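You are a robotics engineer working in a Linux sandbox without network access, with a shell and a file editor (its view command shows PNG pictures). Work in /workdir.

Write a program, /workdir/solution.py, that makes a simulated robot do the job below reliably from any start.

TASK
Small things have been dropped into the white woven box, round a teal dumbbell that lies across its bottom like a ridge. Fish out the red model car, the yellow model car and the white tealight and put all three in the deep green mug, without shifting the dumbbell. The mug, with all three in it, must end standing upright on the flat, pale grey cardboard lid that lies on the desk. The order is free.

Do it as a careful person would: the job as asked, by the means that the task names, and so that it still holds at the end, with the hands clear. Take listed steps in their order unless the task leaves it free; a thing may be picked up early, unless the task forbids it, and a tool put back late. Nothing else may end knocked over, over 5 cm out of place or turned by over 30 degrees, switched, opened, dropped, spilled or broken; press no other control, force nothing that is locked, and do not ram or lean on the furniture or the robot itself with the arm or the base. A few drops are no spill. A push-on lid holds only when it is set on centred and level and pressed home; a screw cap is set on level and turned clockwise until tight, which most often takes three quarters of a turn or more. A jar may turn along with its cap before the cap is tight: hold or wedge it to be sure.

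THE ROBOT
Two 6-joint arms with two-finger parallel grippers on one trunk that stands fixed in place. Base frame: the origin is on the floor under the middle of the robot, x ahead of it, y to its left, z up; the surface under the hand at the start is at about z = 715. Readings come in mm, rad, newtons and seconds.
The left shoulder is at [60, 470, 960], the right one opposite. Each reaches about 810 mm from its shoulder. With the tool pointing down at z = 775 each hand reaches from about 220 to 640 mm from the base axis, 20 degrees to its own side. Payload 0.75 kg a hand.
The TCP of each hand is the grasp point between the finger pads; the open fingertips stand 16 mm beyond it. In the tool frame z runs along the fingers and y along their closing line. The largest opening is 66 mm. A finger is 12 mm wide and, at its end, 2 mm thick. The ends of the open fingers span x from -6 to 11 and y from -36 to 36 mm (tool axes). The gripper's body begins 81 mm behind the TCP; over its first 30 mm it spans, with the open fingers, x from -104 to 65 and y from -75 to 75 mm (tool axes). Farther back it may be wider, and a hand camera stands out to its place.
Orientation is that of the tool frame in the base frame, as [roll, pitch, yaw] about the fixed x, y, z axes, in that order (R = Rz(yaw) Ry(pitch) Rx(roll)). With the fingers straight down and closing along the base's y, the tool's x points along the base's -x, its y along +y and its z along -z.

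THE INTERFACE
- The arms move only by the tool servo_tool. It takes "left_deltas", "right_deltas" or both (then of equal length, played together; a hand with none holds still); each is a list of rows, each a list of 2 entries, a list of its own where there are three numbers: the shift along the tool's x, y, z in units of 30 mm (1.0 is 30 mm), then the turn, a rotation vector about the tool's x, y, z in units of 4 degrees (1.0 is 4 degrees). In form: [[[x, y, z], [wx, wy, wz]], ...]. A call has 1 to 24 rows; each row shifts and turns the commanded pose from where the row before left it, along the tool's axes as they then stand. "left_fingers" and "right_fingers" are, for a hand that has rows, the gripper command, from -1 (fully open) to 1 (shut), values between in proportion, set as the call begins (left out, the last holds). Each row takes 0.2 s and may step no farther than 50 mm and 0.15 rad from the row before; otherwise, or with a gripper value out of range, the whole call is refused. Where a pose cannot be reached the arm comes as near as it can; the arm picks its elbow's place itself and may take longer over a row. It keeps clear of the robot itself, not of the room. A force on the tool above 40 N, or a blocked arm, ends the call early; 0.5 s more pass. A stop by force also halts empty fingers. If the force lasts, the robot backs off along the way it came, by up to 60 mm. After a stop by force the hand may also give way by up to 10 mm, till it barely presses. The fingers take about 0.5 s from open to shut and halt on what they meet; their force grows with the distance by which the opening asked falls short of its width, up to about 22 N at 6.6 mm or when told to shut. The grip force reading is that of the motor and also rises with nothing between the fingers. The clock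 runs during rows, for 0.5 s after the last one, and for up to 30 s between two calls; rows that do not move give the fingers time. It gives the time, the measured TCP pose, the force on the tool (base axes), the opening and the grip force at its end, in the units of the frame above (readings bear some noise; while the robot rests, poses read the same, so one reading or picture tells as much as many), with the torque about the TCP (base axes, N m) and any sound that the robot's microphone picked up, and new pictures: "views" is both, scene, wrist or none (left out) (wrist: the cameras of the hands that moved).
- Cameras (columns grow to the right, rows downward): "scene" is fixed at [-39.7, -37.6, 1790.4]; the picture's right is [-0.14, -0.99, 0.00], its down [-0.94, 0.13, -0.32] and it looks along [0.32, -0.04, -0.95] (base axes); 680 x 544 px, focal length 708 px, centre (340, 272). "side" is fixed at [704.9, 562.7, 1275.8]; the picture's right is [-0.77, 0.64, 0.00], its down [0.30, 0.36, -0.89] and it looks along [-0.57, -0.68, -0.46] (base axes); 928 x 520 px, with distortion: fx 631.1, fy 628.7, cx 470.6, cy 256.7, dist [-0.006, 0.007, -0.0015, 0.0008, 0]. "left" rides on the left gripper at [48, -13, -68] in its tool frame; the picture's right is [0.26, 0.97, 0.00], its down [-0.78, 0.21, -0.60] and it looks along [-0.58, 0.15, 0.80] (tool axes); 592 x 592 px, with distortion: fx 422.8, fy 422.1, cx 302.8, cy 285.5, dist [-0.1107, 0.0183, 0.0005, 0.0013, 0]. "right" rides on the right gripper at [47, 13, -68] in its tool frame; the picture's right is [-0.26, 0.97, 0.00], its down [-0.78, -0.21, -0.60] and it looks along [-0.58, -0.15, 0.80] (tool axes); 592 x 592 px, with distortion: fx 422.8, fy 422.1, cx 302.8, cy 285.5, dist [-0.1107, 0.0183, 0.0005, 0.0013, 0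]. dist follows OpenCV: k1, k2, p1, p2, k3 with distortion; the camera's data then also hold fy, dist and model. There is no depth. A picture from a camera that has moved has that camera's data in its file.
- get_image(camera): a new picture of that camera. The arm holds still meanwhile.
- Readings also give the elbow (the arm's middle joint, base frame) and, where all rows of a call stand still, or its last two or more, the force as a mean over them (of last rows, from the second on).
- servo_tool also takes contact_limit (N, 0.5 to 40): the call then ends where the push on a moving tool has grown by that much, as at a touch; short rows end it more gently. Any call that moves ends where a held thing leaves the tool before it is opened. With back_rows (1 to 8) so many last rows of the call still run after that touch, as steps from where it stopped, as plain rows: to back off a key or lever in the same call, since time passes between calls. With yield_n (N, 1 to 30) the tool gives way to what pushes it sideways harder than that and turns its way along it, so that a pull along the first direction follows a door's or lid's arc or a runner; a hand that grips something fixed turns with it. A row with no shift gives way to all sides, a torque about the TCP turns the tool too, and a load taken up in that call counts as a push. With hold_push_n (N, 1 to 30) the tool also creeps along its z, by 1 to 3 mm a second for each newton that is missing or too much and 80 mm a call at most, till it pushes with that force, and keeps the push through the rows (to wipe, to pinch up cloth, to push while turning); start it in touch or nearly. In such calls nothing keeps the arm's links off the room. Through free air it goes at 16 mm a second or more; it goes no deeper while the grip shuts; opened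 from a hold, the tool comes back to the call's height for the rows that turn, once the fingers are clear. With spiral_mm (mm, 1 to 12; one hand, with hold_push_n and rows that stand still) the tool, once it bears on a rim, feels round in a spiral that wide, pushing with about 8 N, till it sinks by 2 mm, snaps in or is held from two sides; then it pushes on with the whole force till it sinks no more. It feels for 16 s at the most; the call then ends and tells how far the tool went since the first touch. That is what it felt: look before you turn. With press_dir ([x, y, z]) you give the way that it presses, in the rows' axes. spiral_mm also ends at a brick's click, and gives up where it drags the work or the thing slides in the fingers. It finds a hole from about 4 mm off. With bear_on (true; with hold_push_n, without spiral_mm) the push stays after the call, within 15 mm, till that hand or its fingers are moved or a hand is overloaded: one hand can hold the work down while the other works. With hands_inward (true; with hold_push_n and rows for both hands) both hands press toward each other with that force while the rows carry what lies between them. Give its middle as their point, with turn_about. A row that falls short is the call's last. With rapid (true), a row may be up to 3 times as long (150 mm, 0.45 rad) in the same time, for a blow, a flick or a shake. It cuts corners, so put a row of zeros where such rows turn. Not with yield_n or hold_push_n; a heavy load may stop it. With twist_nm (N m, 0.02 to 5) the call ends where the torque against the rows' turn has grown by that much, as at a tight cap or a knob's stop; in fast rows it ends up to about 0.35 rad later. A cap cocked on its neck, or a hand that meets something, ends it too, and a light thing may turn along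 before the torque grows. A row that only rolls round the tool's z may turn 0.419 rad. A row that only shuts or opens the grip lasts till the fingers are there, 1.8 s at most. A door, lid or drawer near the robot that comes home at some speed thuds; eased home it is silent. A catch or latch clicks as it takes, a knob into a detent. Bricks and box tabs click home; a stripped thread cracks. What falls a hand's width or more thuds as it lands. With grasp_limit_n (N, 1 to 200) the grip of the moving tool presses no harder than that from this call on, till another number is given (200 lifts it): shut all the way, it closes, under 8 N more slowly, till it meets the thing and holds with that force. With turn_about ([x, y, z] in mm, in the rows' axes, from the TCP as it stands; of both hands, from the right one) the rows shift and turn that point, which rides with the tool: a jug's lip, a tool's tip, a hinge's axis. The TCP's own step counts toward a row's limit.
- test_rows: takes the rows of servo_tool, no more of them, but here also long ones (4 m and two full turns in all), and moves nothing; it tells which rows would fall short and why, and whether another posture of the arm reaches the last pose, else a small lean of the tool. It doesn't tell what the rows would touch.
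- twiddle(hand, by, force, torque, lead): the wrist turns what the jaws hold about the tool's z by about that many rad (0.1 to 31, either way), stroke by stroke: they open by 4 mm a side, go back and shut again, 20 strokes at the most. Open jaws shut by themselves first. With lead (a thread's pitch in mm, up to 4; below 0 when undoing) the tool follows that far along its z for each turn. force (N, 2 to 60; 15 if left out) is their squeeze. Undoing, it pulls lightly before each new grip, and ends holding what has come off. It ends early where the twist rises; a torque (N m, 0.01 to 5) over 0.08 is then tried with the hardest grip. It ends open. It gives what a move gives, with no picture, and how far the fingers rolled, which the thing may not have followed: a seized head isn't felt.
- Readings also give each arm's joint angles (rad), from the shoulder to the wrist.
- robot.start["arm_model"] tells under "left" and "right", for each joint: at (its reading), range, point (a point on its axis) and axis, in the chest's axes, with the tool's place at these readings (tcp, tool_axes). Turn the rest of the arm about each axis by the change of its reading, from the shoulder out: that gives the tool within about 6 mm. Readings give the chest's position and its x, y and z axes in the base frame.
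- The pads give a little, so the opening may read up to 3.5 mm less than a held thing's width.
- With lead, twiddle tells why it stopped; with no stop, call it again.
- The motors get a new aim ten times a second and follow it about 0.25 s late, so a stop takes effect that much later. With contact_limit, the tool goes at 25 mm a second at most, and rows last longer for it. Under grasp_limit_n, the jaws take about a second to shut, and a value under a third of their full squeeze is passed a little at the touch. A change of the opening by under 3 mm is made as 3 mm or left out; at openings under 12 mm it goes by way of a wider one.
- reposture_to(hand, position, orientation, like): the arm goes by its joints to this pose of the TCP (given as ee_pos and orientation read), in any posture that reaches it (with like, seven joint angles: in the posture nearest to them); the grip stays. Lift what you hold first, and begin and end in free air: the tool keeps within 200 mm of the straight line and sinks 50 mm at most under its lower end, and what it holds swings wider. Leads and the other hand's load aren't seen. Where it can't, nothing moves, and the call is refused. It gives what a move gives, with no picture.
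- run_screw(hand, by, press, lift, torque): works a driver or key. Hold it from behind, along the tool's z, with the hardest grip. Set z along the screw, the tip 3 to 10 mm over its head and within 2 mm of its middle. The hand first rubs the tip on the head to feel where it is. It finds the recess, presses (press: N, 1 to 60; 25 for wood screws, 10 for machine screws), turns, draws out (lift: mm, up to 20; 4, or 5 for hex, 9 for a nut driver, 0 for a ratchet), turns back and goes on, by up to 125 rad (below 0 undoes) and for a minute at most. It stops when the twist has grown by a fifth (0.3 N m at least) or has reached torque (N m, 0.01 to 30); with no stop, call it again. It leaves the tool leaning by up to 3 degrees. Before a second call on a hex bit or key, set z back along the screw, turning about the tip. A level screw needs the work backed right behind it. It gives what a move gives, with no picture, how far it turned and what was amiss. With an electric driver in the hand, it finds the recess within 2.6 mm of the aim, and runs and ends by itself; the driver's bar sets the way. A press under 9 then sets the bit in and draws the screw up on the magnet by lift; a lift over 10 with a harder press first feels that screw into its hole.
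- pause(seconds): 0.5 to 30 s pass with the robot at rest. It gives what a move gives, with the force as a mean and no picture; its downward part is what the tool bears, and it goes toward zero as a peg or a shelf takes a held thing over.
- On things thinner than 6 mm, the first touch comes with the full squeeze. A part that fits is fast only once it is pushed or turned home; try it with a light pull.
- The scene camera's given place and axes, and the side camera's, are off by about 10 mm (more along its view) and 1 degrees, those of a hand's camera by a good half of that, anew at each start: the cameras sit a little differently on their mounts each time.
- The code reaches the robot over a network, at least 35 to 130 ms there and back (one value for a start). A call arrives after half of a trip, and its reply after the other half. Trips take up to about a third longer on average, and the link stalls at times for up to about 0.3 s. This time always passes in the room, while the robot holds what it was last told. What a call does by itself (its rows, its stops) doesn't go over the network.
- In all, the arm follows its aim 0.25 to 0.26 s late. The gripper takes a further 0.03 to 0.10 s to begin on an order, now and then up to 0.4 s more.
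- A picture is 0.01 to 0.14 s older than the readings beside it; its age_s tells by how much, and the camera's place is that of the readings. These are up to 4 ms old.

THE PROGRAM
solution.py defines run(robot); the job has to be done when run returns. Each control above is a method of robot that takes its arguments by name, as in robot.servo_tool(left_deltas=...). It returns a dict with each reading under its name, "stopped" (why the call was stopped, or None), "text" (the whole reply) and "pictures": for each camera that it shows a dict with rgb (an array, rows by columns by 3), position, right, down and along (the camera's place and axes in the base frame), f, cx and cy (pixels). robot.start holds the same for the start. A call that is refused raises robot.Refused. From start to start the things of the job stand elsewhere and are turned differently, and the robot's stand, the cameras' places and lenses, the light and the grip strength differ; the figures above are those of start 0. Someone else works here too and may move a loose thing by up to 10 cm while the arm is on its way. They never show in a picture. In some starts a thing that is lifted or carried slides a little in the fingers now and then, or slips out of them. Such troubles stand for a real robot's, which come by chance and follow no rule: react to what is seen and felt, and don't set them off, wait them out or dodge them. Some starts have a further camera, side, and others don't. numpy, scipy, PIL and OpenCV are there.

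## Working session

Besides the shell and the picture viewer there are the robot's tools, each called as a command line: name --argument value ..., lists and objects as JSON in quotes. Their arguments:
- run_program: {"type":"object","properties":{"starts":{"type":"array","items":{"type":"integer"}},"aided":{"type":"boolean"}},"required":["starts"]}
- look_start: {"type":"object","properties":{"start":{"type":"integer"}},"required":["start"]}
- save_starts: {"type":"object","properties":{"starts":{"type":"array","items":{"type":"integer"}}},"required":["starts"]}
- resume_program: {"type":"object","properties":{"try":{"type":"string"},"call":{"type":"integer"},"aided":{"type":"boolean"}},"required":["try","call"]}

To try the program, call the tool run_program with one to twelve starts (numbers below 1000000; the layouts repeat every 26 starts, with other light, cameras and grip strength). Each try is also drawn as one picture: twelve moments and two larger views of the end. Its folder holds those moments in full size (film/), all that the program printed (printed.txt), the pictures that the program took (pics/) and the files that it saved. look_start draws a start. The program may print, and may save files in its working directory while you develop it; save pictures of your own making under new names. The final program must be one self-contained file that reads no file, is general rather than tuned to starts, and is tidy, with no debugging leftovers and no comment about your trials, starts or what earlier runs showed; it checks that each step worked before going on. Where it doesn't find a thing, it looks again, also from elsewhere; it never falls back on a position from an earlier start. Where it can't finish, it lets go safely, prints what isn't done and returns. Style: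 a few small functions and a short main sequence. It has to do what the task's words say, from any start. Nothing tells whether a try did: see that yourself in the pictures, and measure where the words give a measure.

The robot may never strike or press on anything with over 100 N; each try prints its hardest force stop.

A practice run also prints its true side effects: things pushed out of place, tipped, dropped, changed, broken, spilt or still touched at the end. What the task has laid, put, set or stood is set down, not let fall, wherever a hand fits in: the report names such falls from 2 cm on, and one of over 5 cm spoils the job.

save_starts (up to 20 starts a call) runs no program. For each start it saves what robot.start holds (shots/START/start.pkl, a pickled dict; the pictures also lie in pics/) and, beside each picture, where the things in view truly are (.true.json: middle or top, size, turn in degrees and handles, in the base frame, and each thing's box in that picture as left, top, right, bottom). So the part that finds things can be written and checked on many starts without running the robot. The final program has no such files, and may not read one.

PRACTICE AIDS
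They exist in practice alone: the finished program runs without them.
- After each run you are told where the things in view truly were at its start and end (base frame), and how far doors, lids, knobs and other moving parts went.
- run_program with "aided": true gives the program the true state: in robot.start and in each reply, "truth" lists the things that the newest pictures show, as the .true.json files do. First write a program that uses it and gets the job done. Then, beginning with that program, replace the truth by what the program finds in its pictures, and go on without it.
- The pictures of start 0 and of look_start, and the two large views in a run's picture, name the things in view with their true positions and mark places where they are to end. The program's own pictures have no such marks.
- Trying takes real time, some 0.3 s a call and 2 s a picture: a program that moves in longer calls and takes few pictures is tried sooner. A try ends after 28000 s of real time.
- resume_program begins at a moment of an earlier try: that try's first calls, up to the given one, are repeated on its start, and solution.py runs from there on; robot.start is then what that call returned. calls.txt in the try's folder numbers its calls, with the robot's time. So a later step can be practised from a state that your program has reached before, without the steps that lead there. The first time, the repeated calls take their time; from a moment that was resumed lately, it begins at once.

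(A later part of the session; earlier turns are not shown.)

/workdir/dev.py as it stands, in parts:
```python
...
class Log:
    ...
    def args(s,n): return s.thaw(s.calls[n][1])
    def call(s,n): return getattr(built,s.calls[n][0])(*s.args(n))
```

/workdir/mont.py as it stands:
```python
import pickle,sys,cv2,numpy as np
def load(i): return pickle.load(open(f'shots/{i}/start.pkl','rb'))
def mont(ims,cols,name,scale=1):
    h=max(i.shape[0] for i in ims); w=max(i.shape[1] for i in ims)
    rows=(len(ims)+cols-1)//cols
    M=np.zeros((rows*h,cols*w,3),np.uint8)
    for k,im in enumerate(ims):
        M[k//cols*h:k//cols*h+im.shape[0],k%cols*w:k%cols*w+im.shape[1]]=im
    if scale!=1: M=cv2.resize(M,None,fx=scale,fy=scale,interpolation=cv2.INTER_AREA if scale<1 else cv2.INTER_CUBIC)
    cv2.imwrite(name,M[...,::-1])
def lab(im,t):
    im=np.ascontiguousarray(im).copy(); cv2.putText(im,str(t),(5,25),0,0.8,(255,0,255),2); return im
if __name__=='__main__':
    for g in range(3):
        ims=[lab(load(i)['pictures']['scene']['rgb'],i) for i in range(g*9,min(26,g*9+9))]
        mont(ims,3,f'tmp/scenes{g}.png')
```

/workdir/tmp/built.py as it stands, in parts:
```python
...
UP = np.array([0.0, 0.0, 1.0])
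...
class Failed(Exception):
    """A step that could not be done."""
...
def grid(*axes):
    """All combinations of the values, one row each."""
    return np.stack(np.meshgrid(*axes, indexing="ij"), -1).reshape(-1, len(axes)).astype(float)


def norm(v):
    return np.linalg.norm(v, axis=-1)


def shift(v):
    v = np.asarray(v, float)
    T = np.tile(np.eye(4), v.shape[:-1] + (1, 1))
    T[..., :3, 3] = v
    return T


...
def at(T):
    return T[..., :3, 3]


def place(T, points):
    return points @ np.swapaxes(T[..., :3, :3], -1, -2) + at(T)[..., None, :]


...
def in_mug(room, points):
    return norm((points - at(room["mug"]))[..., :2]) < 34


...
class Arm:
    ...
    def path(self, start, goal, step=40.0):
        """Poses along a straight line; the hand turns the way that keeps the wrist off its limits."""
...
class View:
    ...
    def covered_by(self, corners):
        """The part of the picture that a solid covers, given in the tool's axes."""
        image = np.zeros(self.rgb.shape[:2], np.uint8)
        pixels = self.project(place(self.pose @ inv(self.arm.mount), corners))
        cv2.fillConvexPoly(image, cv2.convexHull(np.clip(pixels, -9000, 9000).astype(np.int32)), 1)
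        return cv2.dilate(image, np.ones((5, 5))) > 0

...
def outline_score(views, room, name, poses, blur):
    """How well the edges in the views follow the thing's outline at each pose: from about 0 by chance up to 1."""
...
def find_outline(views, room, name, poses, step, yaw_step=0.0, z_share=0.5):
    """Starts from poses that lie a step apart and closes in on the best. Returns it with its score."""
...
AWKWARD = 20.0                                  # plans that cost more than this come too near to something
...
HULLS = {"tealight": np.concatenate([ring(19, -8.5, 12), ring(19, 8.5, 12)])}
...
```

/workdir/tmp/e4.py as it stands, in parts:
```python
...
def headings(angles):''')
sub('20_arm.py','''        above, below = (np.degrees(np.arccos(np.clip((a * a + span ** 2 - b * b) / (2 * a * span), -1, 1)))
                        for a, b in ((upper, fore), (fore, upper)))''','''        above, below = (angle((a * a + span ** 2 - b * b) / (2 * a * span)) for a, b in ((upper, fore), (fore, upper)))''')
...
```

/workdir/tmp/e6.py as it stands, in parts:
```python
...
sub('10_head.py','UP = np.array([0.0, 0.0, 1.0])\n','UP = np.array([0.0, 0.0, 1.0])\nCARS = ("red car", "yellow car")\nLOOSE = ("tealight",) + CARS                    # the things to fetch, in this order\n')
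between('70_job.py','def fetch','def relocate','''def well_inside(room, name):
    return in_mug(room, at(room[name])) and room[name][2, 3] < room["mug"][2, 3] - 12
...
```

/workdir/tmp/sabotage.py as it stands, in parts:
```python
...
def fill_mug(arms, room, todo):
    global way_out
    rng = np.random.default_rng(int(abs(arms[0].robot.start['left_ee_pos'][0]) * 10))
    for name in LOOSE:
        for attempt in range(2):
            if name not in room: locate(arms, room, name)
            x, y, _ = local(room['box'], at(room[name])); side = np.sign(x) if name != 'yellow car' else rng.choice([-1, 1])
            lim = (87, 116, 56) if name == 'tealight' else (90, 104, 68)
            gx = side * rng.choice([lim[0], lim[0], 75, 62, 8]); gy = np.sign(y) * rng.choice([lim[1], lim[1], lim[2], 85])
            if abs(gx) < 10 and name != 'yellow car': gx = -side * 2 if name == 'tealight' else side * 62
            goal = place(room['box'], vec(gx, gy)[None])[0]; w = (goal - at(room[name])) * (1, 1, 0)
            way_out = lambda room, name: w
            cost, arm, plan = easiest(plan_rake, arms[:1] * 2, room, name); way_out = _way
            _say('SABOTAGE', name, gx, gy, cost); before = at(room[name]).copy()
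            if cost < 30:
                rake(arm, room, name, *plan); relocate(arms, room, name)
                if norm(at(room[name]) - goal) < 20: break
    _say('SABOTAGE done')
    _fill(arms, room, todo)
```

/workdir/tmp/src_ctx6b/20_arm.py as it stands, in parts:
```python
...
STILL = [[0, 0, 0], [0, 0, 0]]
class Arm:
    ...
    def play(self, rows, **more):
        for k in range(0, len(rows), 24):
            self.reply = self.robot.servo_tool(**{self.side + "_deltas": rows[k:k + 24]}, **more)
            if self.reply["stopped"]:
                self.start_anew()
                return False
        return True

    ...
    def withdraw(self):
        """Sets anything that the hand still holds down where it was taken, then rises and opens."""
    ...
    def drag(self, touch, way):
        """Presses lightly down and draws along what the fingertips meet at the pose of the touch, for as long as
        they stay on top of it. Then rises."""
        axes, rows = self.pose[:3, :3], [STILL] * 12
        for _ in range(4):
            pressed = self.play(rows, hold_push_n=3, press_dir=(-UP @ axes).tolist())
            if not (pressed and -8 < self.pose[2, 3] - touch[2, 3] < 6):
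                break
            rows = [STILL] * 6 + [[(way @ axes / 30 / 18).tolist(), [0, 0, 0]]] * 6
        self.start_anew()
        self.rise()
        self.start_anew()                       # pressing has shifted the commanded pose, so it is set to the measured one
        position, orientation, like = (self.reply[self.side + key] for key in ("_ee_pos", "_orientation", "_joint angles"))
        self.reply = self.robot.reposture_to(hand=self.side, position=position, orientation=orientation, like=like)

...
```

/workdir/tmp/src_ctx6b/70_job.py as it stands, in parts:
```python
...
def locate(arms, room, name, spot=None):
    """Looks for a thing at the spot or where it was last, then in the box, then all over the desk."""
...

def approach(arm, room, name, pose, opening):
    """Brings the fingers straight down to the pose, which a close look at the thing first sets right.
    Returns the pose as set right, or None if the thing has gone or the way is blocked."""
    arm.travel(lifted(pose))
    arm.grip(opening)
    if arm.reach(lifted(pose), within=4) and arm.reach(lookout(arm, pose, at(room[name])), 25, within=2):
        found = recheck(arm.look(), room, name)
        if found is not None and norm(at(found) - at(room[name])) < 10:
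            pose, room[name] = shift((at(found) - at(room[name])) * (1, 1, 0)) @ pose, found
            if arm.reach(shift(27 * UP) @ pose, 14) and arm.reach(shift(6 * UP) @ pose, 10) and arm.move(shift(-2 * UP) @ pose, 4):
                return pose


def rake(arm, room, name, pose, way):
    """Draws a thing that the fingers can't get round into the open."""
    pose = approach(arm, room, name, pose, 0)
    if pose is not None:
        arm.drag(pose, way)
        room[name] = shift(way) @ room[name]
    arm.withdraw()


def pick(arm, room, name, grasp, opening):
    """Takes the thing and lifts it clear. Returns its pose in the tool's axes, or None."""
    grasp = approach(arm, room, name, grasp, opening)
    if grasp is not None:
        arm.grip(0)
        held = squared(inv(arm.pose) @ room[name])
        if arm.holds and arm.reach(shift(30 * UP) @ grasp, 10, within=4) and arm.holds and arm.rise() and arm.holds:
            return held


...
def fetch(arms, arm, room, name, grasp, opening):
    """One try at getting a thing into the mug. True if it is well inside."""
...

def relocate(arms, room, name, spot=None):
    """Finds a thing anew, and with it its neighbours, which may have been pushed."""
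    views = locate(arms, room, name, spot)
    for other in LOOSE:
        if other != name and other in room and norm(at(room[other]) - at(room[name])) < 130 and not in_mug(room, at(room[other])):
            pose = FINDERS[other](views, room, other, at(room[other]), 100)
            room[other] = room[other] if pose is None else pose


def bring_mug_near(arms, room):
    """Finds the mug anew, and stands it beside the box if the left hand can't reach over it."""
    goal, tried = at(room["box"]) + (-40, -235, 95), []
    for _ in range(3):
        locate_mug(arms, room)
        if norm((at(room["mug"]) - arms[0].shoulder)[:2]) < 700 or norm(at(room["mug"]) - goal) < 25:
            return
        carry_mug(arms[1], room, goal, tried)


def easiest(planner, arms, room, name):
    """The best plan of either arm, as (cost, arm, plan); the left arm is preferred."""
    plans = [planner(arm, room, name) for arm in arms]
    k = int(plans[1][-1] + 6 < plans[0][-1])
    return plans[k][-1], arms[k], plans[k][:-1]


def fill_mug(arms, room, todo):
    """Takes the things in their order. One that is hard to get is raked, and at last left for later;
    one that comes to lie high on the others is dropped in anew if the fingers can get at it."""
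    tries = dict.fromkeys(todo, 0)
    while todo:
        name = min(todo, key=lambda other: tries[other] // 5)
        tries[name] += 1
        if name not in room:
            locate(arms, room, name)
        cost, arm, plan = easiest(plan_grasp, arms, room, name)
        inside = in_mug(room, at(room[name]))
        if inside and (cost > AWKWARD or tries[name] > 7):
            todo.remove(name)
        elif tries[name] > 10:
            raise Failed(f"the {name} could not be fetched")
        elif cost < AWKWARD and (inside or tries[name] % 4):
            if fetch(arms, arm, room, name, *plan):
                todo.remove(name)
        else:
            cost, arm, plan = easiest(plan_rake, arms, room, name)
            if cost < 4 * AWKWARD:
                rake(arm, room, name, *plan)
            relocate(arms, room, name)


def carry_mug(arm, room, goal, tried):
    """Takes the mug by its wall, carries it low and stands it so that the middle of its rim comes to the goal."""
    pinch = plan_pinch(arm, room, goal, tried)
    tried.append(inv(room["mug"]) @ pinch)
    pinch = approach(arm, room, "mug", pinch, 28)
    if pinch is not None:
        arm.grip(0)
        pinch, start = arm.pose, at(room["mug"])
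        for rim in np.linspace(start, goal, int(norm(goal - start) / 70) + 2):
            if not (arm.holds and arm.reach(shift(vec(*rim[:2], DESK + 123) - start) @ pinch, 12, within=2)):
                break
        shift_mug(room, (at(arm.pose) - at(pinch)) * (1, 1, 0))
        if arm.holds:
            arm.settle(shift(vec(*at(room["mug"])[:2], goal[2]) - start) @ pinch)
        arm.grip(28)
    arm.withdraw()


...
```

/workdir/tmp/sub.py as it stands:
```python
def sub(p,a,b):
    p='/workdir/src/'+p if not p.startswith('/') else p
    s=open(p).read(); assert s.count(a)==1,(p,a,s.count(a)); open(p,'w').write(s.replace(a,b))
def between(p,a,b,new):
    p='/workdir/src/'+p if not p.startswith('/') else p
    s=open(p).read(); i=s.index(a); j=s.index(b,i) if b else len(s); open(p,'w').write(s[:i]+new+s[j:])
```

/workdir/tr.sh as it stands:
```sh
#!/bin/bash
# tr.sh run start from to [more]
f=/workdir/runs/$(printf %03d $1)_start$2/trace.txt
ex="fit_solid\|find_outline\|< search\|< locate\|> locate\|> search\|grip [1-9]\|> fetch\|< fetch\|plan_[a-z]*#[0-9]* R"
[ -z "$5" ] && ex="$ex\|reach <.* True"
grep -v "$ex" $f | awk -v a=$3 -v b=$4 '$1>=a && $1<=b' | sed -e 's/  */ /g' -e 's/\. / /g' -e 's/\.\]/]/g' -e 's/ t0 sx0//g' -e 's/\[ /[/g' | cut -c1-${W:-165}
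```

```bash
cd /workdir && f(){ echo "=== $1"; grep "> pick\|< pick\|False err\|STOP\|MOVED\|-> None .*TRUE\|> rake\|grip 0\|plan_grasp#[0-9]* L\|plan_rake#[0-9]* L\|find_in_mug" runs/020_start$1/trace.txt | grep -v "< rake\|< survey\|carry_mug\|stand_on" | awk -v a=$2 -v b=$3 '$1>=a && $1<=b' | sed -e 's/  */ /g' -e 's/\. / /g' -e 's/\.\]/]/g' -e 's/\[ /[/g' -e 's/ TRUE.*//' -e 's/stopped in row.*hand): //' | grep -v "> pick\|< pick -> <\|> rake\|grip 0 -> 0.0" | cut -c1-115; }; f 146 150 440; f 147 150 440;  f 149 150 540
```

```text
=== 146
 162 ** MOVED tealight [516 107 731] [499 110 731] yaw -92.0 tilt 0
 165 ** MOVED tealight [499 110 731] [480 111 731] yaw -92.0 tilt 0
 166 ** MOVED tealight [480 111 731] [474 112 731] yaw -92.0 tilt 0
 184 plan_grasp#18 L tealight -> (<[470.2 107.9 744.3] y111 l-13,11> 56.58 6.61) 1s 
 207 grip 0 -> 37.6 at [471.1 107.4 745.4] lag [1.9 0.3 2.4]
 208 ** MOVED tealight [474 112 731] [472 114 757] yaw -93.0 tilt 1
 239 find_in_mug#27 (v37 v38 v39 v40) tealight -> <[353.2 -55.5 734.4] y0 t0 sx0> 1s
 239 plan_grasp#28 L red car -> (<[394.9 121.4 746.6] y88 l12,14> 48.10 3.85) 1s 
 264 grip 0 -> 28.4 at [395.1 118.8 745.8] lag [2.7 -2.8 4.5]
 265 ** MOVED model car [390 120 738] [392 116 767] yaw -95.0 tilt 0
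 268 !! STOP the held thing left the tool; the commanded pose is now the measured one call 152
 268 ** MOVED model car [392 116 767] [358 132 734] yaw -139.0 tilt 180
 268 reach <[396.1 117.9 910 ] y88 l11,14> False err [-3.3 4.3 -1.9] lag [0 0 0] n 1 w 0.0
 268 < pick -> None 0s
 284 plan_grasp#32 L red car -> (<[365.2 128.1 756.5] y68 l25,8> 52.48 21.68) 1s 
 284 plan_rake#34 L red car -> (<[361 121.4 774.6] y-84 l14,9> [65 -10 0] 1.33) 1s 
 337 plan_grasp#39 L red car -> (<[362.3 119.7 760.3] y-121 l24,7> 53.01 19.56) 1s 
 353 ** MOVED model car [358 132 734] [359 128 736] yaw -124.0 tilt 174
 353 grip 0 -> 28.1 at [363.5 115.7 758.9] lag [2.7 -2.6 4.3]
 354 ** MOVED model car [359 128 736] [357 129 766] yaw -124.0 tilt 172
 390 find_in_mug#48 (v59 v60 v61 v62) red car -> <[352 -54.1 763.4] y140 t29 sx28> 1s
 390 plan_grasp#49 L yellow car -> (<[435.2 268.2 745.9] y-91 l-1,-18> 45.47 0.80) 1s 
 409 grip 0 -> 26.8 at [437.6 266.4 746.4] lag [3.3 -1.3 2.1]
 410 ** MOVED model car [430 280 738] [434 281 765] yaw -90.0 tilt 0
=== 147
 158 find_in_mug#15 (v27 v28 v29 v30) tealight -> <[308.9 -153.2 727.6] y0 t0 sx0> 1s
 158 plan_grasp#16 L red car -> (<[288.4 22.4 743.2] y90 l9,22> 47.45 8.32) 0s 
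 168 ** MOVED model car [290 20 738] [301 17 738] yaw -91.0 tilt 0
 168 ** MOVED model car [301 17 738] [320 13 738] yaw -92.0 tilt 0
 168 recheck#18 v31 red car -> None 0s
 168 < pick -> None 0s
 170 ** MOVED model car [320 13 738] [386 1 738] yaw -94.0 tilt 0
 200 plan_grasp#21 L red car -> (<[376.2 -2.1 744.7] y-70 l-17,23> 61.18 33.54) 0s 
 200 plan_rake#23 L red car -> (<[388.4 3.9 761.4] y-17 l-12,22> [-55 20 0] 3.78) 1s 
 222 reach <[387.6 4 767.4] y-17 l-12,22> False err [-3.6 2.7 -4 ] lag [0.5 5.5 -10.8] n 2 w 0.0
 244 plan_grasp#27 L red car -> (<[378.9 2.9 743.2] y92 l-16,23> 42.60 34.05) 1s 
 244 plan_rake#29 L red car -> (<[390 4.7 761 ] y-17 l-13,22> [-60 20 0] 4.66) 1s 
 272 ** MOVED model car [386 1 738] [367 11 738] yaw -93.0 tilt 0
 274 ** MOVED model car [367 11 738] [348 19 738] yaw -92.0 tilt 0
 276 ** MOVED model car [348 19 738] [339 23 738] yaw -93.0 tilt 0
 293 plan_grasp#33 L red car -> (<[336.3 26.3 740.4] y87 l1,18> 46.46 3.10) 1s 
 293 plan_rake#35 L red car -> (<[339.9 20.1 761.6] y-60 l-5,15> [-10 0 0] 0.25) 1s 
 322 ** MOVED model car [339 23 738] [334 26 738] yaw -93.0 tilt 0
 339 plan_grasp#39 L red car -> (<[330.2 29.5 741.2] y91 l0,15> 54.61 3.59) 1s 
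 362 grip 0 -> 27.1 at [331.3 29.4 739.5] lag [2.8 -2.1 4.7]
 363 ** MOVED model car [334 26 738] [335 26 767] yaw -93.0 tilt 0
 385 ** MOVED tealight [310 -152 730] [299 -155 730] yaw 109.0 tilt 0
 405 find_in_mug#48 (v59 v60 v61 v62) red car -> <[326.9 -167.3 763.9] y-163 t76 sx71> 1s
 405 plan_grasp#49 L yellow car -> (<[324.4 175.8 740.3] y-91 l-0,-17> 55.30 2.19) 1s 
 422 grip 0 -> 26.8 at [323.2 174.2 738 ] lag [1.2 -3.5 3.7]
 423 ** MOVED model car [330 180 738] [326 183 768] yaw -90.0 tilt 0
=== 149
 151 plan_grasp#11 L tealight -> (<[461.7 33.2 746.8] y-76 l-27,23> 40.28 113.63) 0s 
 151 plan_rake#13 L tealight -> (<[458 33.1 758.2] y-135 l-14,25> [-50 35 0] 37.94) 1s 
 172 ** MOVED tealight [465 30 731] [462 34 732] yaw -92.0 tilt 3
 175 ** MOVED tealight [462 34 732] [456 39 731] yaw -91.0 tilt 0
 199 plan_grasp#18 L tealight -> (<[454.7 40.4 746.2] y-69 l-27,21> 41.53 64.94) 0s 
 199 plan_rake#20 L tealight -> (<[457.2 40.3 758.2] y-75 l-25,19> [-45 25 0] 23.55) 1s 
 226 ** MOVED tealight [456 39 731] [451 42 731] yaw -91.0 tilt 0
 229 ** MOVED tealight [451 42 731] [438 47 731] yaw -91.0 tilt 0
 232 ** MOVED tealight [438 47 731] [422 55 731] yaw -91.0 tilt 0
 234 ** MOVED tealight [422 55 731] [416 58 731] yaw -91.0 tilt 0
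 252 plan_grasp#25 L tealight -> (<[415.8 62.7 742.1] y106 l-9,17> 57.58 7.15) 1s 
 252 plan_rake#27 L tealight -> (<[419.9 53.7 757.3] y-67 l-16,19> [-5 10 0] 0.99) 1s 
 285 ** MOVED tealight [416 58 731] [412 65 731] yaw -91.0 tilt 0
 304 plan_grasp#32 L tealight -> (<[413.4 70.4 742.2] y102 l-7,12> 49.95 4.86) 1s 
 331 grip 0 -> 36.8 at [413.6 71.1 741.7] lag [0.1 -1.4 3.1]
 332 ** MOVED tealight [412 65 731] [411 66 758] yaw -91.0 tilt 2
 358 find_in_mug#41 (v51 v52 v53 v54) tealight -> <[421.9 -79.6 730.8] y0 t0 sx0> 1s
 358 plan_grasp#42 L red car -> (<[350 76.5 744.3] y90 l8,17> 55.30 4.30) 1s 
 378 ** MOVED model car [340 70 738] [345 68 738] yaw -92.0 tilt 1
 378 grip 0 -> 27.7 at [349.5 77.5 742.2] lag [1.3 -1.4 2 ]
 379 ** MOVED model car [345 68 738] [345 68 767] yaw -92.0 tilt 1
 428 find_in_mug#56 (v61 v62 v63 v64) red car -> <[422.3 -67 774.6] y2 t94 sx85> 2s
 428 plan_grasp#57 L yellow car -> (<[383.6 224.6 745.5] y-91 l-1,-17> 58.69 1.61) 1s 
 444 grip 0 -> 26.9 at [385.5 222.4 745.3] lag [3.6 -2.8 3.5]
 446 ** MOVED model car [380 230 738] [383 230 766] yaw -92.0 tilt 0
 481 find_in_mug#66 (v69 v70 v71 v72) yellow car -> <[419.9 -78.2 811.1] y177 t4 sx3> 2s
 481 plan_grasp#67 L yellow car -> (<[418.5 -76.3 829.5] y-12 l-38,14> 44.37 15.66) 1s 
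 505 grip 0 -> 27.1 at [414.9 -80.4 819.4] lag [0 -1 -7]
 522 recheck#75 v76 mug -> None 0s
 535 ** MOVED model car [412 -65 770] [401 -64 770] yaw -48.0 tilt 95
```

```bash
cd /workdir && grep -h "pressed" runs/020_start146/trace.txt runs/020_start147/trace.txt runs/020_start149/trace.txt | cut -c1-60 | paste - - - - | sed 's/  */ /g'; W=170 ./tr.sh 20 149 481 560 all | head -32; cat > tmp/t4.py <<'EOF'
import sys; sys.path.insert(0,'/workdir')
from dev import *
L=Log(20,149); mont([lab(L.V[n].rgb.copy(),n) for n in (73,74,75,76)],4,'/workdir/tmp/o.png',0.75)
EOF
python tmp/t4.py
```

```text
 156 pressed [ 2.6 -1.7 1.6] [-12.0, 7.4, 9.7]	 159 pressed [-2. 0.5 1.5] [17.1, -8.9, 5.6]	 162 pressed [-16.7 2.6 1.5] [18.2, -8.6, 8.6]	 165 pressed [-35. 4.7 1.3] [17.3, -8.4, 8.9]
 304 pressed [ 0.9 -1. -4.9] [-4.9, 5.5, 10.8]	 307 pressed [20.7 -3.8 -9.5] [-15.1, 11.7, 3.7]	 266 pressed [ 2.4 -4.5 -0.1] [-8.2, 10.5, 8.5]	 269 pressed [-0.8 1.9 -0.3] [12.4, -10.4, 9.6]
 272 pressed [-19.8 8.3 0. ] [12.3, -11.0, 10.7]	 274 pressed [-39.1 16.1 0.1] [12.0, -9.9, 10.5]	 312 pressed [ 1.2 -1.6 -0.2] [-3.1, 2.3, 8.9]	 315 pressed [ 1.3 -2.7 -0.4] [8.7, -11.4, 8.9]
 318 pressed [ 1.2 -2.4 -0.3] [8.5, -11.0, 9.6]	 321 pressed [ 0.7 -0.9 -0.1] [11.0, -12.1, 9.4]	 169 pressed [ 1. -0.4 3.6] [-7.9, 6.2, 9.9]	 172 pressed [-9.4 7.3 -1.6] [15.9, -15.2, 3.4]
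 175 pressed [-29.6 21.3 -11.3] [4.2, -4.3, 4.7]	 223 pressed [-0.6 -3.2 3.1] [-3.6, 3.1, 9.6]	 226 pressed [-7.8 1.7 0.3] [15.6, -14.9, 6.9]	 229 pressed [-20.9 7.2 0.3] [14.6, -14.2, 8.6]
 232 pressed [-36.8 14.4 0.3] [13.1, -14.4, 9.3]	 274 pressed [ 0.7 -1.7 1.6] [0.6, -2.1, 9.6]	 277 pressed [ 1. -1.8 1.4] [8.5, -11.2, 10.1]	 280 pressed [ 0.9 -1.5 1.4] [11.5, -15.1, 9.3]
 283 pressed [-0.3 0.4 1.6] [13.5, -17.7, 7.2]			
 481 find_in_mug#66 (v69 v70 v71 v72) yellow car -> <[419.9 -78.2 811.1] y177 t4 sx3> 2s TRUE [418 -78 812] y-3 t0 ; [412 -65 770] y14 t90
 481 plan_grasp#67 L yellow car -> (<[418.5 -76.3 829.5] y-12 l-38,14> 44.37 15.66) 1s 
 481 > pick R yellow car <[414.3 -77.1 823.8] y179 l-18,-5> 44.61
 498 reach <[414.3 -77.1 910 ] y179 l-18,-5> True err [-0.7 -0.5 -3.8] lag [3.1 3 18.6] n 1 w 44.9
 500 reach <[414.3 -77.1 878.8] y179 l-18,-5> True err [0.3 -0.5 0.3] lag [-0.7 -1.3 -9 ] n 2 w 44.9
 500 recheck#69 v73 yellow car -> <[421.1 -79.9 811.1] y177 t4 sx3> 0s TRUE [418 -78 812] y-3 t0 ; [412 -65 770] y14 t90
 501 reach <[415.5 -78.8 850.8] y179 l-18,-5> True err [-0.8 0.8 0.8] lag [-0.1 -2.5 -9.8] n 1 w 44.9
 503 reach <[415.5 -78.8 829.8] y179 l-18,-5> True err [-0.1 -0.2 -0.3] lag [-0.5 -2.5 -9.4] n 1 w 44.9
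 505 grip 0 -> 27.1 at [414.9 -80.4 819.4] lag [0 -1 -7]
 507 reach <[415.5 -78.8 853.8] y179 l-18,-5> True err [1.9 -0.3 -2.9] lag [3.2 5.7 18.3] n 1 w 27.1
 508 reach <[417.4 -79.1 910 ] y179 l-18,-4> True err [-0.5 0.1 -0.1] lag [2.3 3.9 18.5] n 1 w 27.1
 508 < pick -> <[3.4 0 9.8] y0 l-14,8> 0s TRUE [420 -77 903] y-1 t2 ; [412 -64 770] y-28 t90
 508 > drop_in R yellow car <[3.4 0 9.8] y0 l-14,8>
 508 in_hand#70 v74 yellow car <[3.4 0 9.8] y0 l-14,8> -> <[3.1 0.1 10.2] y2 l-16,8> 0s TRUE [420 -77 903] y-1 t2 ; [412 -64 770] y-28 t90
 516 reach <[442.2 -121.6 886.4] y100 l18,-41> True err [-0.9 -0.5 -5.4] lag [3.2 0.7 14.5] n 2 w 27.1
 516 in_hand#72 v75 yellow car <[3.1 0.1 10.2] y2 l-16,8> -> <[3.3 0 9.9] y2 l-16,7> 0s TRUE [437 -118 872] y-88 t61 ; [412 -64 770] y-28 t90
 516 recheck#73 v75 mug -> <[419.5 -77.2 809 ] y-156> 0s TRUE [418.2 -76 810 ] y-155 t0
 520 reach <[424.9 -80.2 878.8] y100 l18,-41> True err [-1 0.2 -1.6] lag [0.9 0.6 12.8] n 4 w 27.1
 521 reach <[424.9 -80.2 856.8] y100 l18,-41> True err [-0.3 -0.5 1.5] lag [-1.1 -0.3 -6.7] n 1 w 27.1
 522 reach <[424.9 -80.2 838.8] y100 l18,-41> True err [0.3 0.2 0.6] lag [-1.6 -0.7 -7.3] n 1 w 27.1
 522 in_hand#74 v76 yellow car <[3.3 0 9.9] y2 l-16,7> -> <[2.9 -0 10.2] y2 l-16,7> 0s TRUE [421 -76 830] y-87 t61 ; [412 -64 770] y-62 t91
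 522 recheck#75 v76 mug -> None 0s TRUE [418.2 -76 810 ] y-155 t0
 524 reach <[425.2 -80 910 ] y101 l18,-41> True err [0.6 0.3 -3 ] lag [2.4 2.2 17.6] n 1 w 26.9
 526 reach <[440.4 -124.4 884.4] y109 l19,-42> True err [-2.2 -1.6 1.7] lag [-0.3 -0.4 -7.6] n 1 w 26.9
 526 in_hand#77 v77 yellow car <[3.3 0 9.9] y2 l-16,7> -> <[4.1 -0 11 ] y1 l-15,7> 0s TRUE [434 -122 875] y-71 t61 ; [412 -64 770] y-28 t90
 526 recheck#78 v77 mug -> <[419.8 -77.3 809.1] y-156> 0s TRUE [418.2 -76 810 ] y-155 t0
 529 reach <[423 -82.5 877.4] y109 l19,-42> True err [0.1 1.2 0.1] lag [4.1 4.7 15.8] n 2 w 26.9
 531 reach <[423 -82.5 855.4] y109 l19,-42> True err [0.5 0.2 -2 ] lag [2.5 0.6 -3.1] n 2 w 26.9
 532 reach <[423 -82.5 837.4] y109 l19,-42> True err [-0.2 -0.5 1.4] lag [-0.7 -0.9 -7.9] n 1 w 26.9
 532 in_hand#79 v78 yellow car <[4.1 -0 11 ] y1 l-15,7> -> <[3.7 -0.1 11.4] y1 l-15,7> 0s TRUE [419 -78 828] y-72 t61 ; [412 -64 770] y-55 t90
 532 recheck#80 v78 mug -> <[420.1 -77.4 810.3] y-156> 0s TRUE [418.2 -76 810 ] y-155 t0
 535 ** MOVED model car [412 -65 770] [401 -64 770] yaw -48.0 tilt 95
```

View /workdir/tmp/o.png

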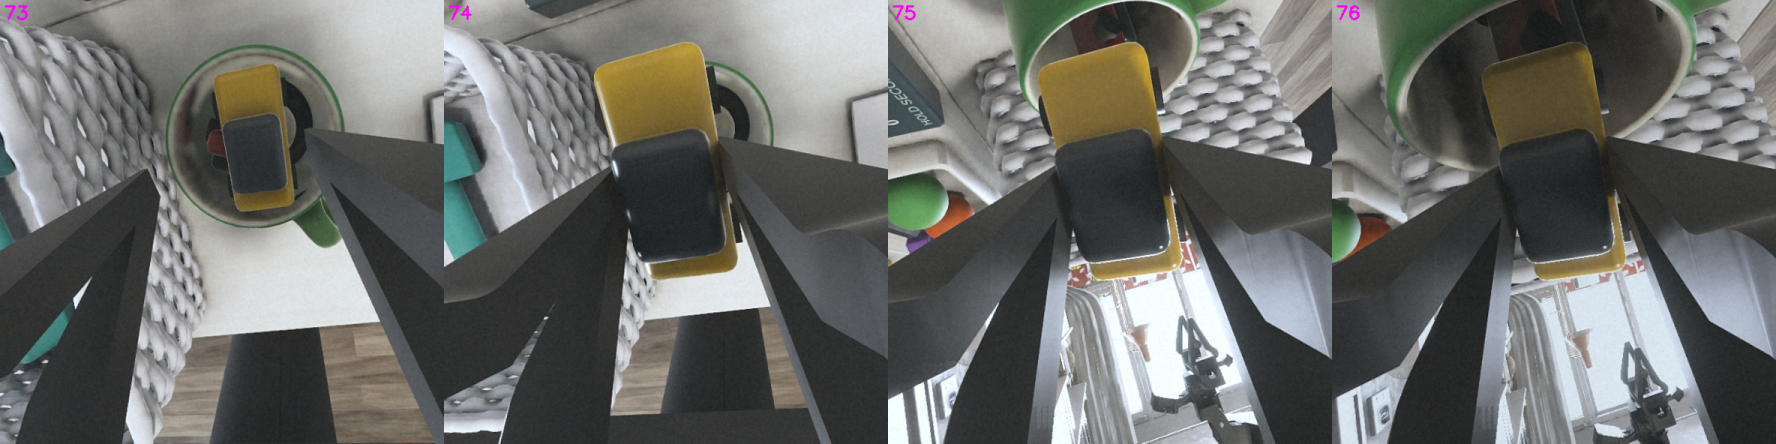

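```bash
cd /workdir && cat > tmp/t5.py <<'EOF'
import sys,os; sys.path.insert(0,'/workdir')
from dev import *
S={}
for r in (17,20):
  for d in sorted(glob.glob('/workdir/runs/%03d_start*'%r)):
    s=int(d.split('start')[1]); L=Log(r,s); last=None
    for n,(f,a) in enumerate(L.calls):
        if f=='in_hand': last=n
        if f=='recheck':
            v,room,name=L.args(n)
            if name!='mug': continue
            if last==n-1:
                _,_,nm,held=L.args(last); v.clear&=~v.covered_by(place(L.call(last),HULLS[nm]))
            pose=room['mug']; o=np.arange(-40,41,2)
            F,sc=find_outline([v],room,name,shift(grid(o,o,(0,)))@pose,2)
            P=shift(grid(o,o,(0,)))@F; P=P[norm(at(P)-at(F))>14]
            rival=outline_score([v],room,name,P,0.5).max()
            k='pinch' if last!=n-1 else 'near' if norm(at(v.pose)-at(pose))<125 else 'far'
            S.setdefault(k,[]).append((round(float(sc),2),round(float(rival),2),s,int(norm(at(F)-at(pose)))))
for k,v in S.items(): print(k,len(v),sorted(v)[:7],'median',np.median([x[0] for x in v]),'rivals',sorted(x[1] for x in v)[-6:],'maxoff',sorted(x[3] for x in v)[-4:])
EOF
python tmp/t5.py
```

```text
far 69 [(0.47, 0.19, 149, 1), (0.5, 0.2, 149, 1), (0.54, 0.34, 145, 4), (0.58, 0.33, 118, 0), (0.59, 0.19, 148, 4), (0.59, 0.2, 148, 4), (0.59, 0.28, 145, 1)] median 0.67 rivals [0.37, 0.37, 0.37, 0.39, 0.4, 0.4] maxoff [6, 7, 8, 8]
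near 63 [(0.34, 0.17, 149, 1), (0.44, 0.24, 145, 2), (0.45, 0.17, 149, 1), (0.46, 0.21, 148, 3), (0.47, 0.22, 149, 2), (0.48, 0.24, 149, 1), (0.48, 0.27, 137, 2)] median 0.58 rivals [0.32, 0.32, 0.33, 0.33, 0.37, 0.44] maxoff [5, 5, 7, 38]
pinch 20 [(0.45, 0.27, 107, 2), (0.49, 0.17, 149, 2), (0.5, 0.22, 117, 1), (0.53, 0.21, 146, 4), (0.54, 0.25, 118, 2), (0.57, 0.16, 148, 2), (0.57, 0.17, 110, 1)] median 0.585 rivals [0.27, 0.27, 0.27, 0.31, 0.33, 0.36] maxoff [3, 3, 3, 4]
```

```bash
cd /workdir && cat > tmp/e8.py <<'EOF'
import sys; sys.path.insert(0,'/workdir/tmp')
from sub import *
sub('20_arm.py','''        axes, rows = self.pose[:3, :3], [STILL] * 12
        for _ in range(4):
            pressed = self.play(rows, hold_push_n=3, press_dir=(-UP @ axes).tolist())
            if not (pressed and -8 < self.pose[2, 3] - touch[2, 3] < 6):
                break
''','''        axes, rows, lowest = self.pose[:3, :3], [STILL] * 12, touch[2, 3] - 13
        for _ in range(4):
            pressed = self.play(rows, hold_push_n=3, press_dir=(-UP @ axes).tolist())
            if not (pressed and lowest < self.pose[2, 3] < touch[2, 3] + 6):
                break
            lowest = max(lowest, self.pose[2, 3] - 9)
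''')
between('70_job.py','def fill_mug','def carry_mug','''def fill_mug(arms, room, todo):
    """Takes the things in their order. One that is hard to get is raked, and at last left for later;
    one that comes to lie high on the others is dropped in anew if the fingers can get at it."""
    tries = {name: [] for name in todo}
    while todo:
        name = min(todo, key=lambda other: len(tries[other]) // 7)
        if name not in room:
            locate(arms, room, name)
        cost, arm, plan = easiest(plan_grasp, arms, room, name)
        worth_trying = cost < AWKWARD and tries[name][-3:] != [fetch] * 3
        if in_mug(room, at(room[name])) and not worth_trying:
            todo.remove(name)
        elif len(tries[name]) >= 14:
            raise Failed(f"the {name} could not be fetched")
        elif worth_trying:
            tries[name].append(fetch)
            if fetch(arms, arm, room, name, *plan):
                todo.remove(name)
        else:
            tries[name].append(rake)
            rake(arms, room, name)


''')
between('70_job.py','def rake','def pick','''def easiest(planner, arms, room, name):
    """The best plan of either arm, as (cost, arm, plan); the left arm is preferred."""
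    plans = [planner(arm, room, name) for arm in arms]
    k = int(plans[1][-1] + 6 < plans[0][-1])
    return plans[k][-1], arms[k], plans[k][:-1]


def rake(arms, room, name):
    """Draws a thing that the fingers can't get round into the open, and finds it anew."""
    cost, arm, (pose, way) = easiest(plan_rake, arms, room, name)
    if cost < 4 * AWKWARD:
        pose = approach(arm, room, name, pose, 0)
        if pose is not None:
            arm.drag(pose, way)
            room[name] = shift(way) @ room[name]
        arm.withdraw()
    relocate(arms, room, name)


''')
s=open('/workdir/src/70_job.py').read()
i=s.rindex('def easiest'); j=s.index('def fill_mug'); s=s[:i]+s[j:]
i=s.index('def relocate'); j=s.index('def bring_mug_near'); rel=s[i:j]; s=s[:i]+s[j:]
s=s.replace('def approach(',rel+'def approach(')
open('/workdir/src/70_job.py','w').write(s)
sub('/workdir/tmp/sabotage.py',"way_out = _way\n","\n")
sub('/workdir/tmp/sabotage.py',"""            if cost < 30:
                rake(arm, room, name, *plan); relocate(arms, room, name)
""","""            if cost < 30: rake(arms[:1] * 2, room, name)
            way_out = _way
            if cost < 30:
""")
EOF
python tmp/e8.py && ./build.sh dev && grep -n "^def " src/70_job.py | tr '\n' ' '; cat tmp/sabotage.py | tail -12
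```

```text
1443 solution.py
11:def nearer(arms, point): 15:def look_at(arm, room, target, radius, count=2): 23:def look_round(arm, target): 33:def glimpse_dumbbell(robot, arms, room): 44:def survey(robot, arms, room): 68:def search(arms, room, name, spots): 83:def locate(arms, room, name, spot=None): 95:def relocate(arms, room, name, spot=None): 104:def approach(arm, room, name, pose, opening): 117:def easiest(planner, arms, room, name): 124:def rake(arms, room, name): 136:def pick(arm, room, name, grasp, opening): 146:def drop_in(arm, room, name, held): 171:def look_past(arm, room, name, held): 179:def shift_mug(room, way): 185:def locate_mug(arms, room): 193:def lies_in_mug(arm, room, name): 200:def well_inside(room, name): 204:def stowed(arms, arm, room, name, spot, dropped=False): 214:def fetch(arms, arm, room, name, grasp, opening): 227:def bring_mug_near(arms, room): 237:def fill_mug(arms, room, todo): 260:def carry_mug(arm, room, goal, tried): 278:def on_lid(room): 282:def stand_on_lid(arms, room): 293:def strays(arms, room): 299:def run(robot):             gx = side * rng.choice([lim[0], lim[0], 75, 62, 8]); gy = np.sign(y) * rng.choice([lim[1], lim[1], lim[2], 85])
            if abs(gx) < 10 and name != 'yellow car': gx = -side * 2 if name == 'tealight' else side * 62
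            goal = place(room['box'], vec(gx, gy)[None])[0]; w = (goal - at(room[name])) * (1, 1, 0)
            way_out = lambda room, name: w
            cost, arm, plan = easiest(plan_rake, arms[:1] * 2, room, name); 
            _say('SABOTAGE', name, gx, gy, cost); before = at(room[name]).copy()
            if cost < 30: rake(arms[:1] * 2, room, name)
            way_out = _way
            if cost < 30:
                if norm(at(room[name]) - goal) < 20: break
    _say('SABOTAGE done')
    _fill(arms, room, todo)
```

```bash
cd /workdir && awk 'length>120 {print FILENAME":"FNR": "$0}' src/*.py | sed 's/^src\///' | cut -c1-220
```

```text
20_arm.py:26:         self.sent, self.ways = self.reading, np.zeros(6)        # the last commanded pose, and the way each joint last turned
20_arm.py:89:         lag = np.clip(self.joints(self.sent) - self.joints(self.reading) + BACKLASH * (ways - self.ways) / 2, *LAG_RANGE)
20_arm.py:96:                 rows.append([((at(b) - at(a)) @ (a @ spin(twist * k / parts))[:3, :3] / 30 / parts).tolist(), (twist / 4 / parts).tolist()])
20_arm.py:141:             if self.travel(lifted(pose)) and self.reach(lifted(pose), within=3) and self.reach(shift(30 * UP) @ pose, 25):
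20_arm.py:159:         self.start_anew()                       # pressing has shifted the commanded pose, so it is set to the measured one
20_arm.py:160:         position, orientation, like = (self.reply[self.side + key] for key in ("_ee_pos", "_orientation", "_joint angles"))
30_view.py:18:         self.K = np.array([[picture["f"], 0, picture["cx"]], [0, picture.get("fy", picture["f"]), picture["cy"]], [0, 0, 1]])
30_view.py:19:         self.rgb = cv2.undistort(np.ascontiguousarray(picture["rgb"]), self.K, np.array(picture.get("dist", np.zeros(5))))
30_view.py:93:         """The way across the edge at each pixel, as a doubled angle; of length 1 at any edge that is clear of the grain."""
40_calib.py:10:         spots, looks = cv2.SIFT_create(1500, contrastThreshold=0.02, enable_precise_upscale=True).detectAndCompute(grey, None)
50_find.py:20:         parts = [p for p in view.patches(name) if np.median(norm(p - middle)) < 0.9 * radius and norm(p - middle).max() < 1.6 * radius]
50_find.py:58:     """The places at height z of the patches of a thing's colour whose radius lies within sizes; near ones count as one."""
55_outline.py:20:     "tealight": np.concatenate([edge_loop(ring(18.6, 7.5), 1), edge_loop(ring(18.6, -7.5), -1)] + [flank(19, z) for z in (-4.5, 0, 4.5)], 1),
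55_outline.py:43:             weight = np.where(rounded, first ^ second, first | second) * view.sample(view.clear, pixels) * np.hypot(du, dv) / scale[:, None]
55_outline.py:48:                 fit -= 0.7 * view.sample(norm(field), inner) * (eye @ (face.T * ~rounded) > 0.5 * norm(eye)[:, None]) + view.sample(view.coloured, outer)
55_outline.py:56:         score = np.concatenate([outline_score(views, room, name, part, 0.4 * step) for part in np.array_split(poses, len(poses) // 4000 + 1)])
55_outline.py:60:         poses = (shift(at(best)[:, None] + moves[:, :3]) @ turn("z", moves[:, 3]) @ shift(-at(best))[:, None] @ best[:, None]).reshape(-1, 4, 4)
55_outline.py:95:         green, shown = green + (view.sample(view.mask(name), view.project(handles)) & visible).sum(1), shown + visible.sum(1)
55_outline.py:126:     """The pose of a thing that the views show in the mug, where the tealight lies flat and a car may lie or stand any way."""
55_outline.py:131:     inside = [in_mug(room, view.lift(np.argwhere(view.mask(name))[:, ::-1], rim[2])).sum() / view.scale(rim) ** 2 for view in views]
55_outline.py:132:     postures = turn("z", np.arange(0, 360, 30))[:, None, None] @ turn("y", (15, 40, 65, 90))[:, None] @ turn("x", (0, 90))
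55_outline.py:140:     """The pose in the tool's axes that a thing takes as the fingers shut: midway between them, and lengthwise along them."""
60_plan.py:8: BODY = np.concatenate([grid((-26, 29), np.linspace(-76, 76, 11), (-80,)), grid((-8, 10), (-76, 76), (-80,)), grid((-26, 29), (-76, 76), (-95, -110)),
60_plan.py:9:                        grid((-106, -88, -70, -52), (-26, 0, 26), (-91,)), grid((-106,), (-26, 26), (-110, -130)), ring(36, -135, 8), ring(36, -170, 8)])
60_plan.py:12:     [grid((-30, 30), (-13, 13), (-5, 5)), grid((-18, 18), (-11, 11), (-15, 15)), grid((-24, 24), (-15.5, 15.5), (-6, 6))])
60_plan.py:35:     fingers = np.concatenate([FINGER * (1, side, 1) + vec(y=side * np.asarray(opening)[..., None] / 2) for side in (-1, 1)], -2)
60_plan.py:45:     near = [np.minimum(gap(room, points, ["dumbbell", "mug"]), wall_gap(room, points, within)).min(1) for points in (swept, body)]
60_plan.py:76:         alike = sum(np.exp(-(norm(way - (at(v.pose) - target) / norm(at(v.pose) - target)) / 0.3) ** 2) for v in earlier)
60_plan.py:77:         return (strain(arm, P) + 4 * hidden.mean(1) + ((90 - slope(way)) / 30) ** 2 + 4 * alike + ((norm(eyes - target) - 220 - radius) / 120) ** 2
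60_plan.py:197:         return room["mug"] @ turn("z", x[:, 0]) @ shift(vec(36.5 + x[:, 3], 0, 2 - 12 * np.cos(np.radians(x[:, 2])))) @ downward(side) @ turn("y", x[:, 2]) @ shift(vec(-2.7))
60_plan.py:205:                 + crowding(gap(room, fingers, LOOSE).min(1) + 3, 7) + ((abs(x[:, 0]) - 110) / 50) ** 4 + (x[:, 2] / 15) ** 2
60_plan.py:206:                 + sum(8 * np.exp(-(norm(at(P) - at(room["mug"] @ T)) / 25) ** 2) for T in tried) + strain(arm, P, lifted(P), there, lifted(there))
70_job.py:7: CALIBRATION_VIEWS = [(0, 10, 0, 400), (50, 0, 10, 300), (110, 5, 15, 330), (140, -10, 15, 270), (80, -20, -5, 380), (20, -15, 20, 290),
70_job.py:8:                      (-30, 5, -20, 330), (-60, 5, -5, 260), (-100, -15, -15, 380), (-140, -15, -5, 290), (-80, -12, 10, 340)]
70_job.py:37:     overviews = (look_at(nearer(arms, spot), room, spot, 180, 1) for spot in DESK_SPOTS[np.argsort(abs(DESK_SPOTS[:, 1]))])
70_job.py:60:     for name, seen, centre, radius in [(name, own, at(room["box"]), 175) for name in LOOSE] + [("mug", views[::2], vec(400, -100), 330)]:
70_job.py:99:         if other != name and other in room and norm(at(room[other]) - at(room[name])) < 130 and not in_mug(room, at(room[other])):
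70_job.py:113:             if arm.reach(shift(27 * UP) @ pose, 14) and arm.reach(shift(6 * UP) @ pose, 10) and arm.move(shift(-2 * UP) @ pose, 4):
```

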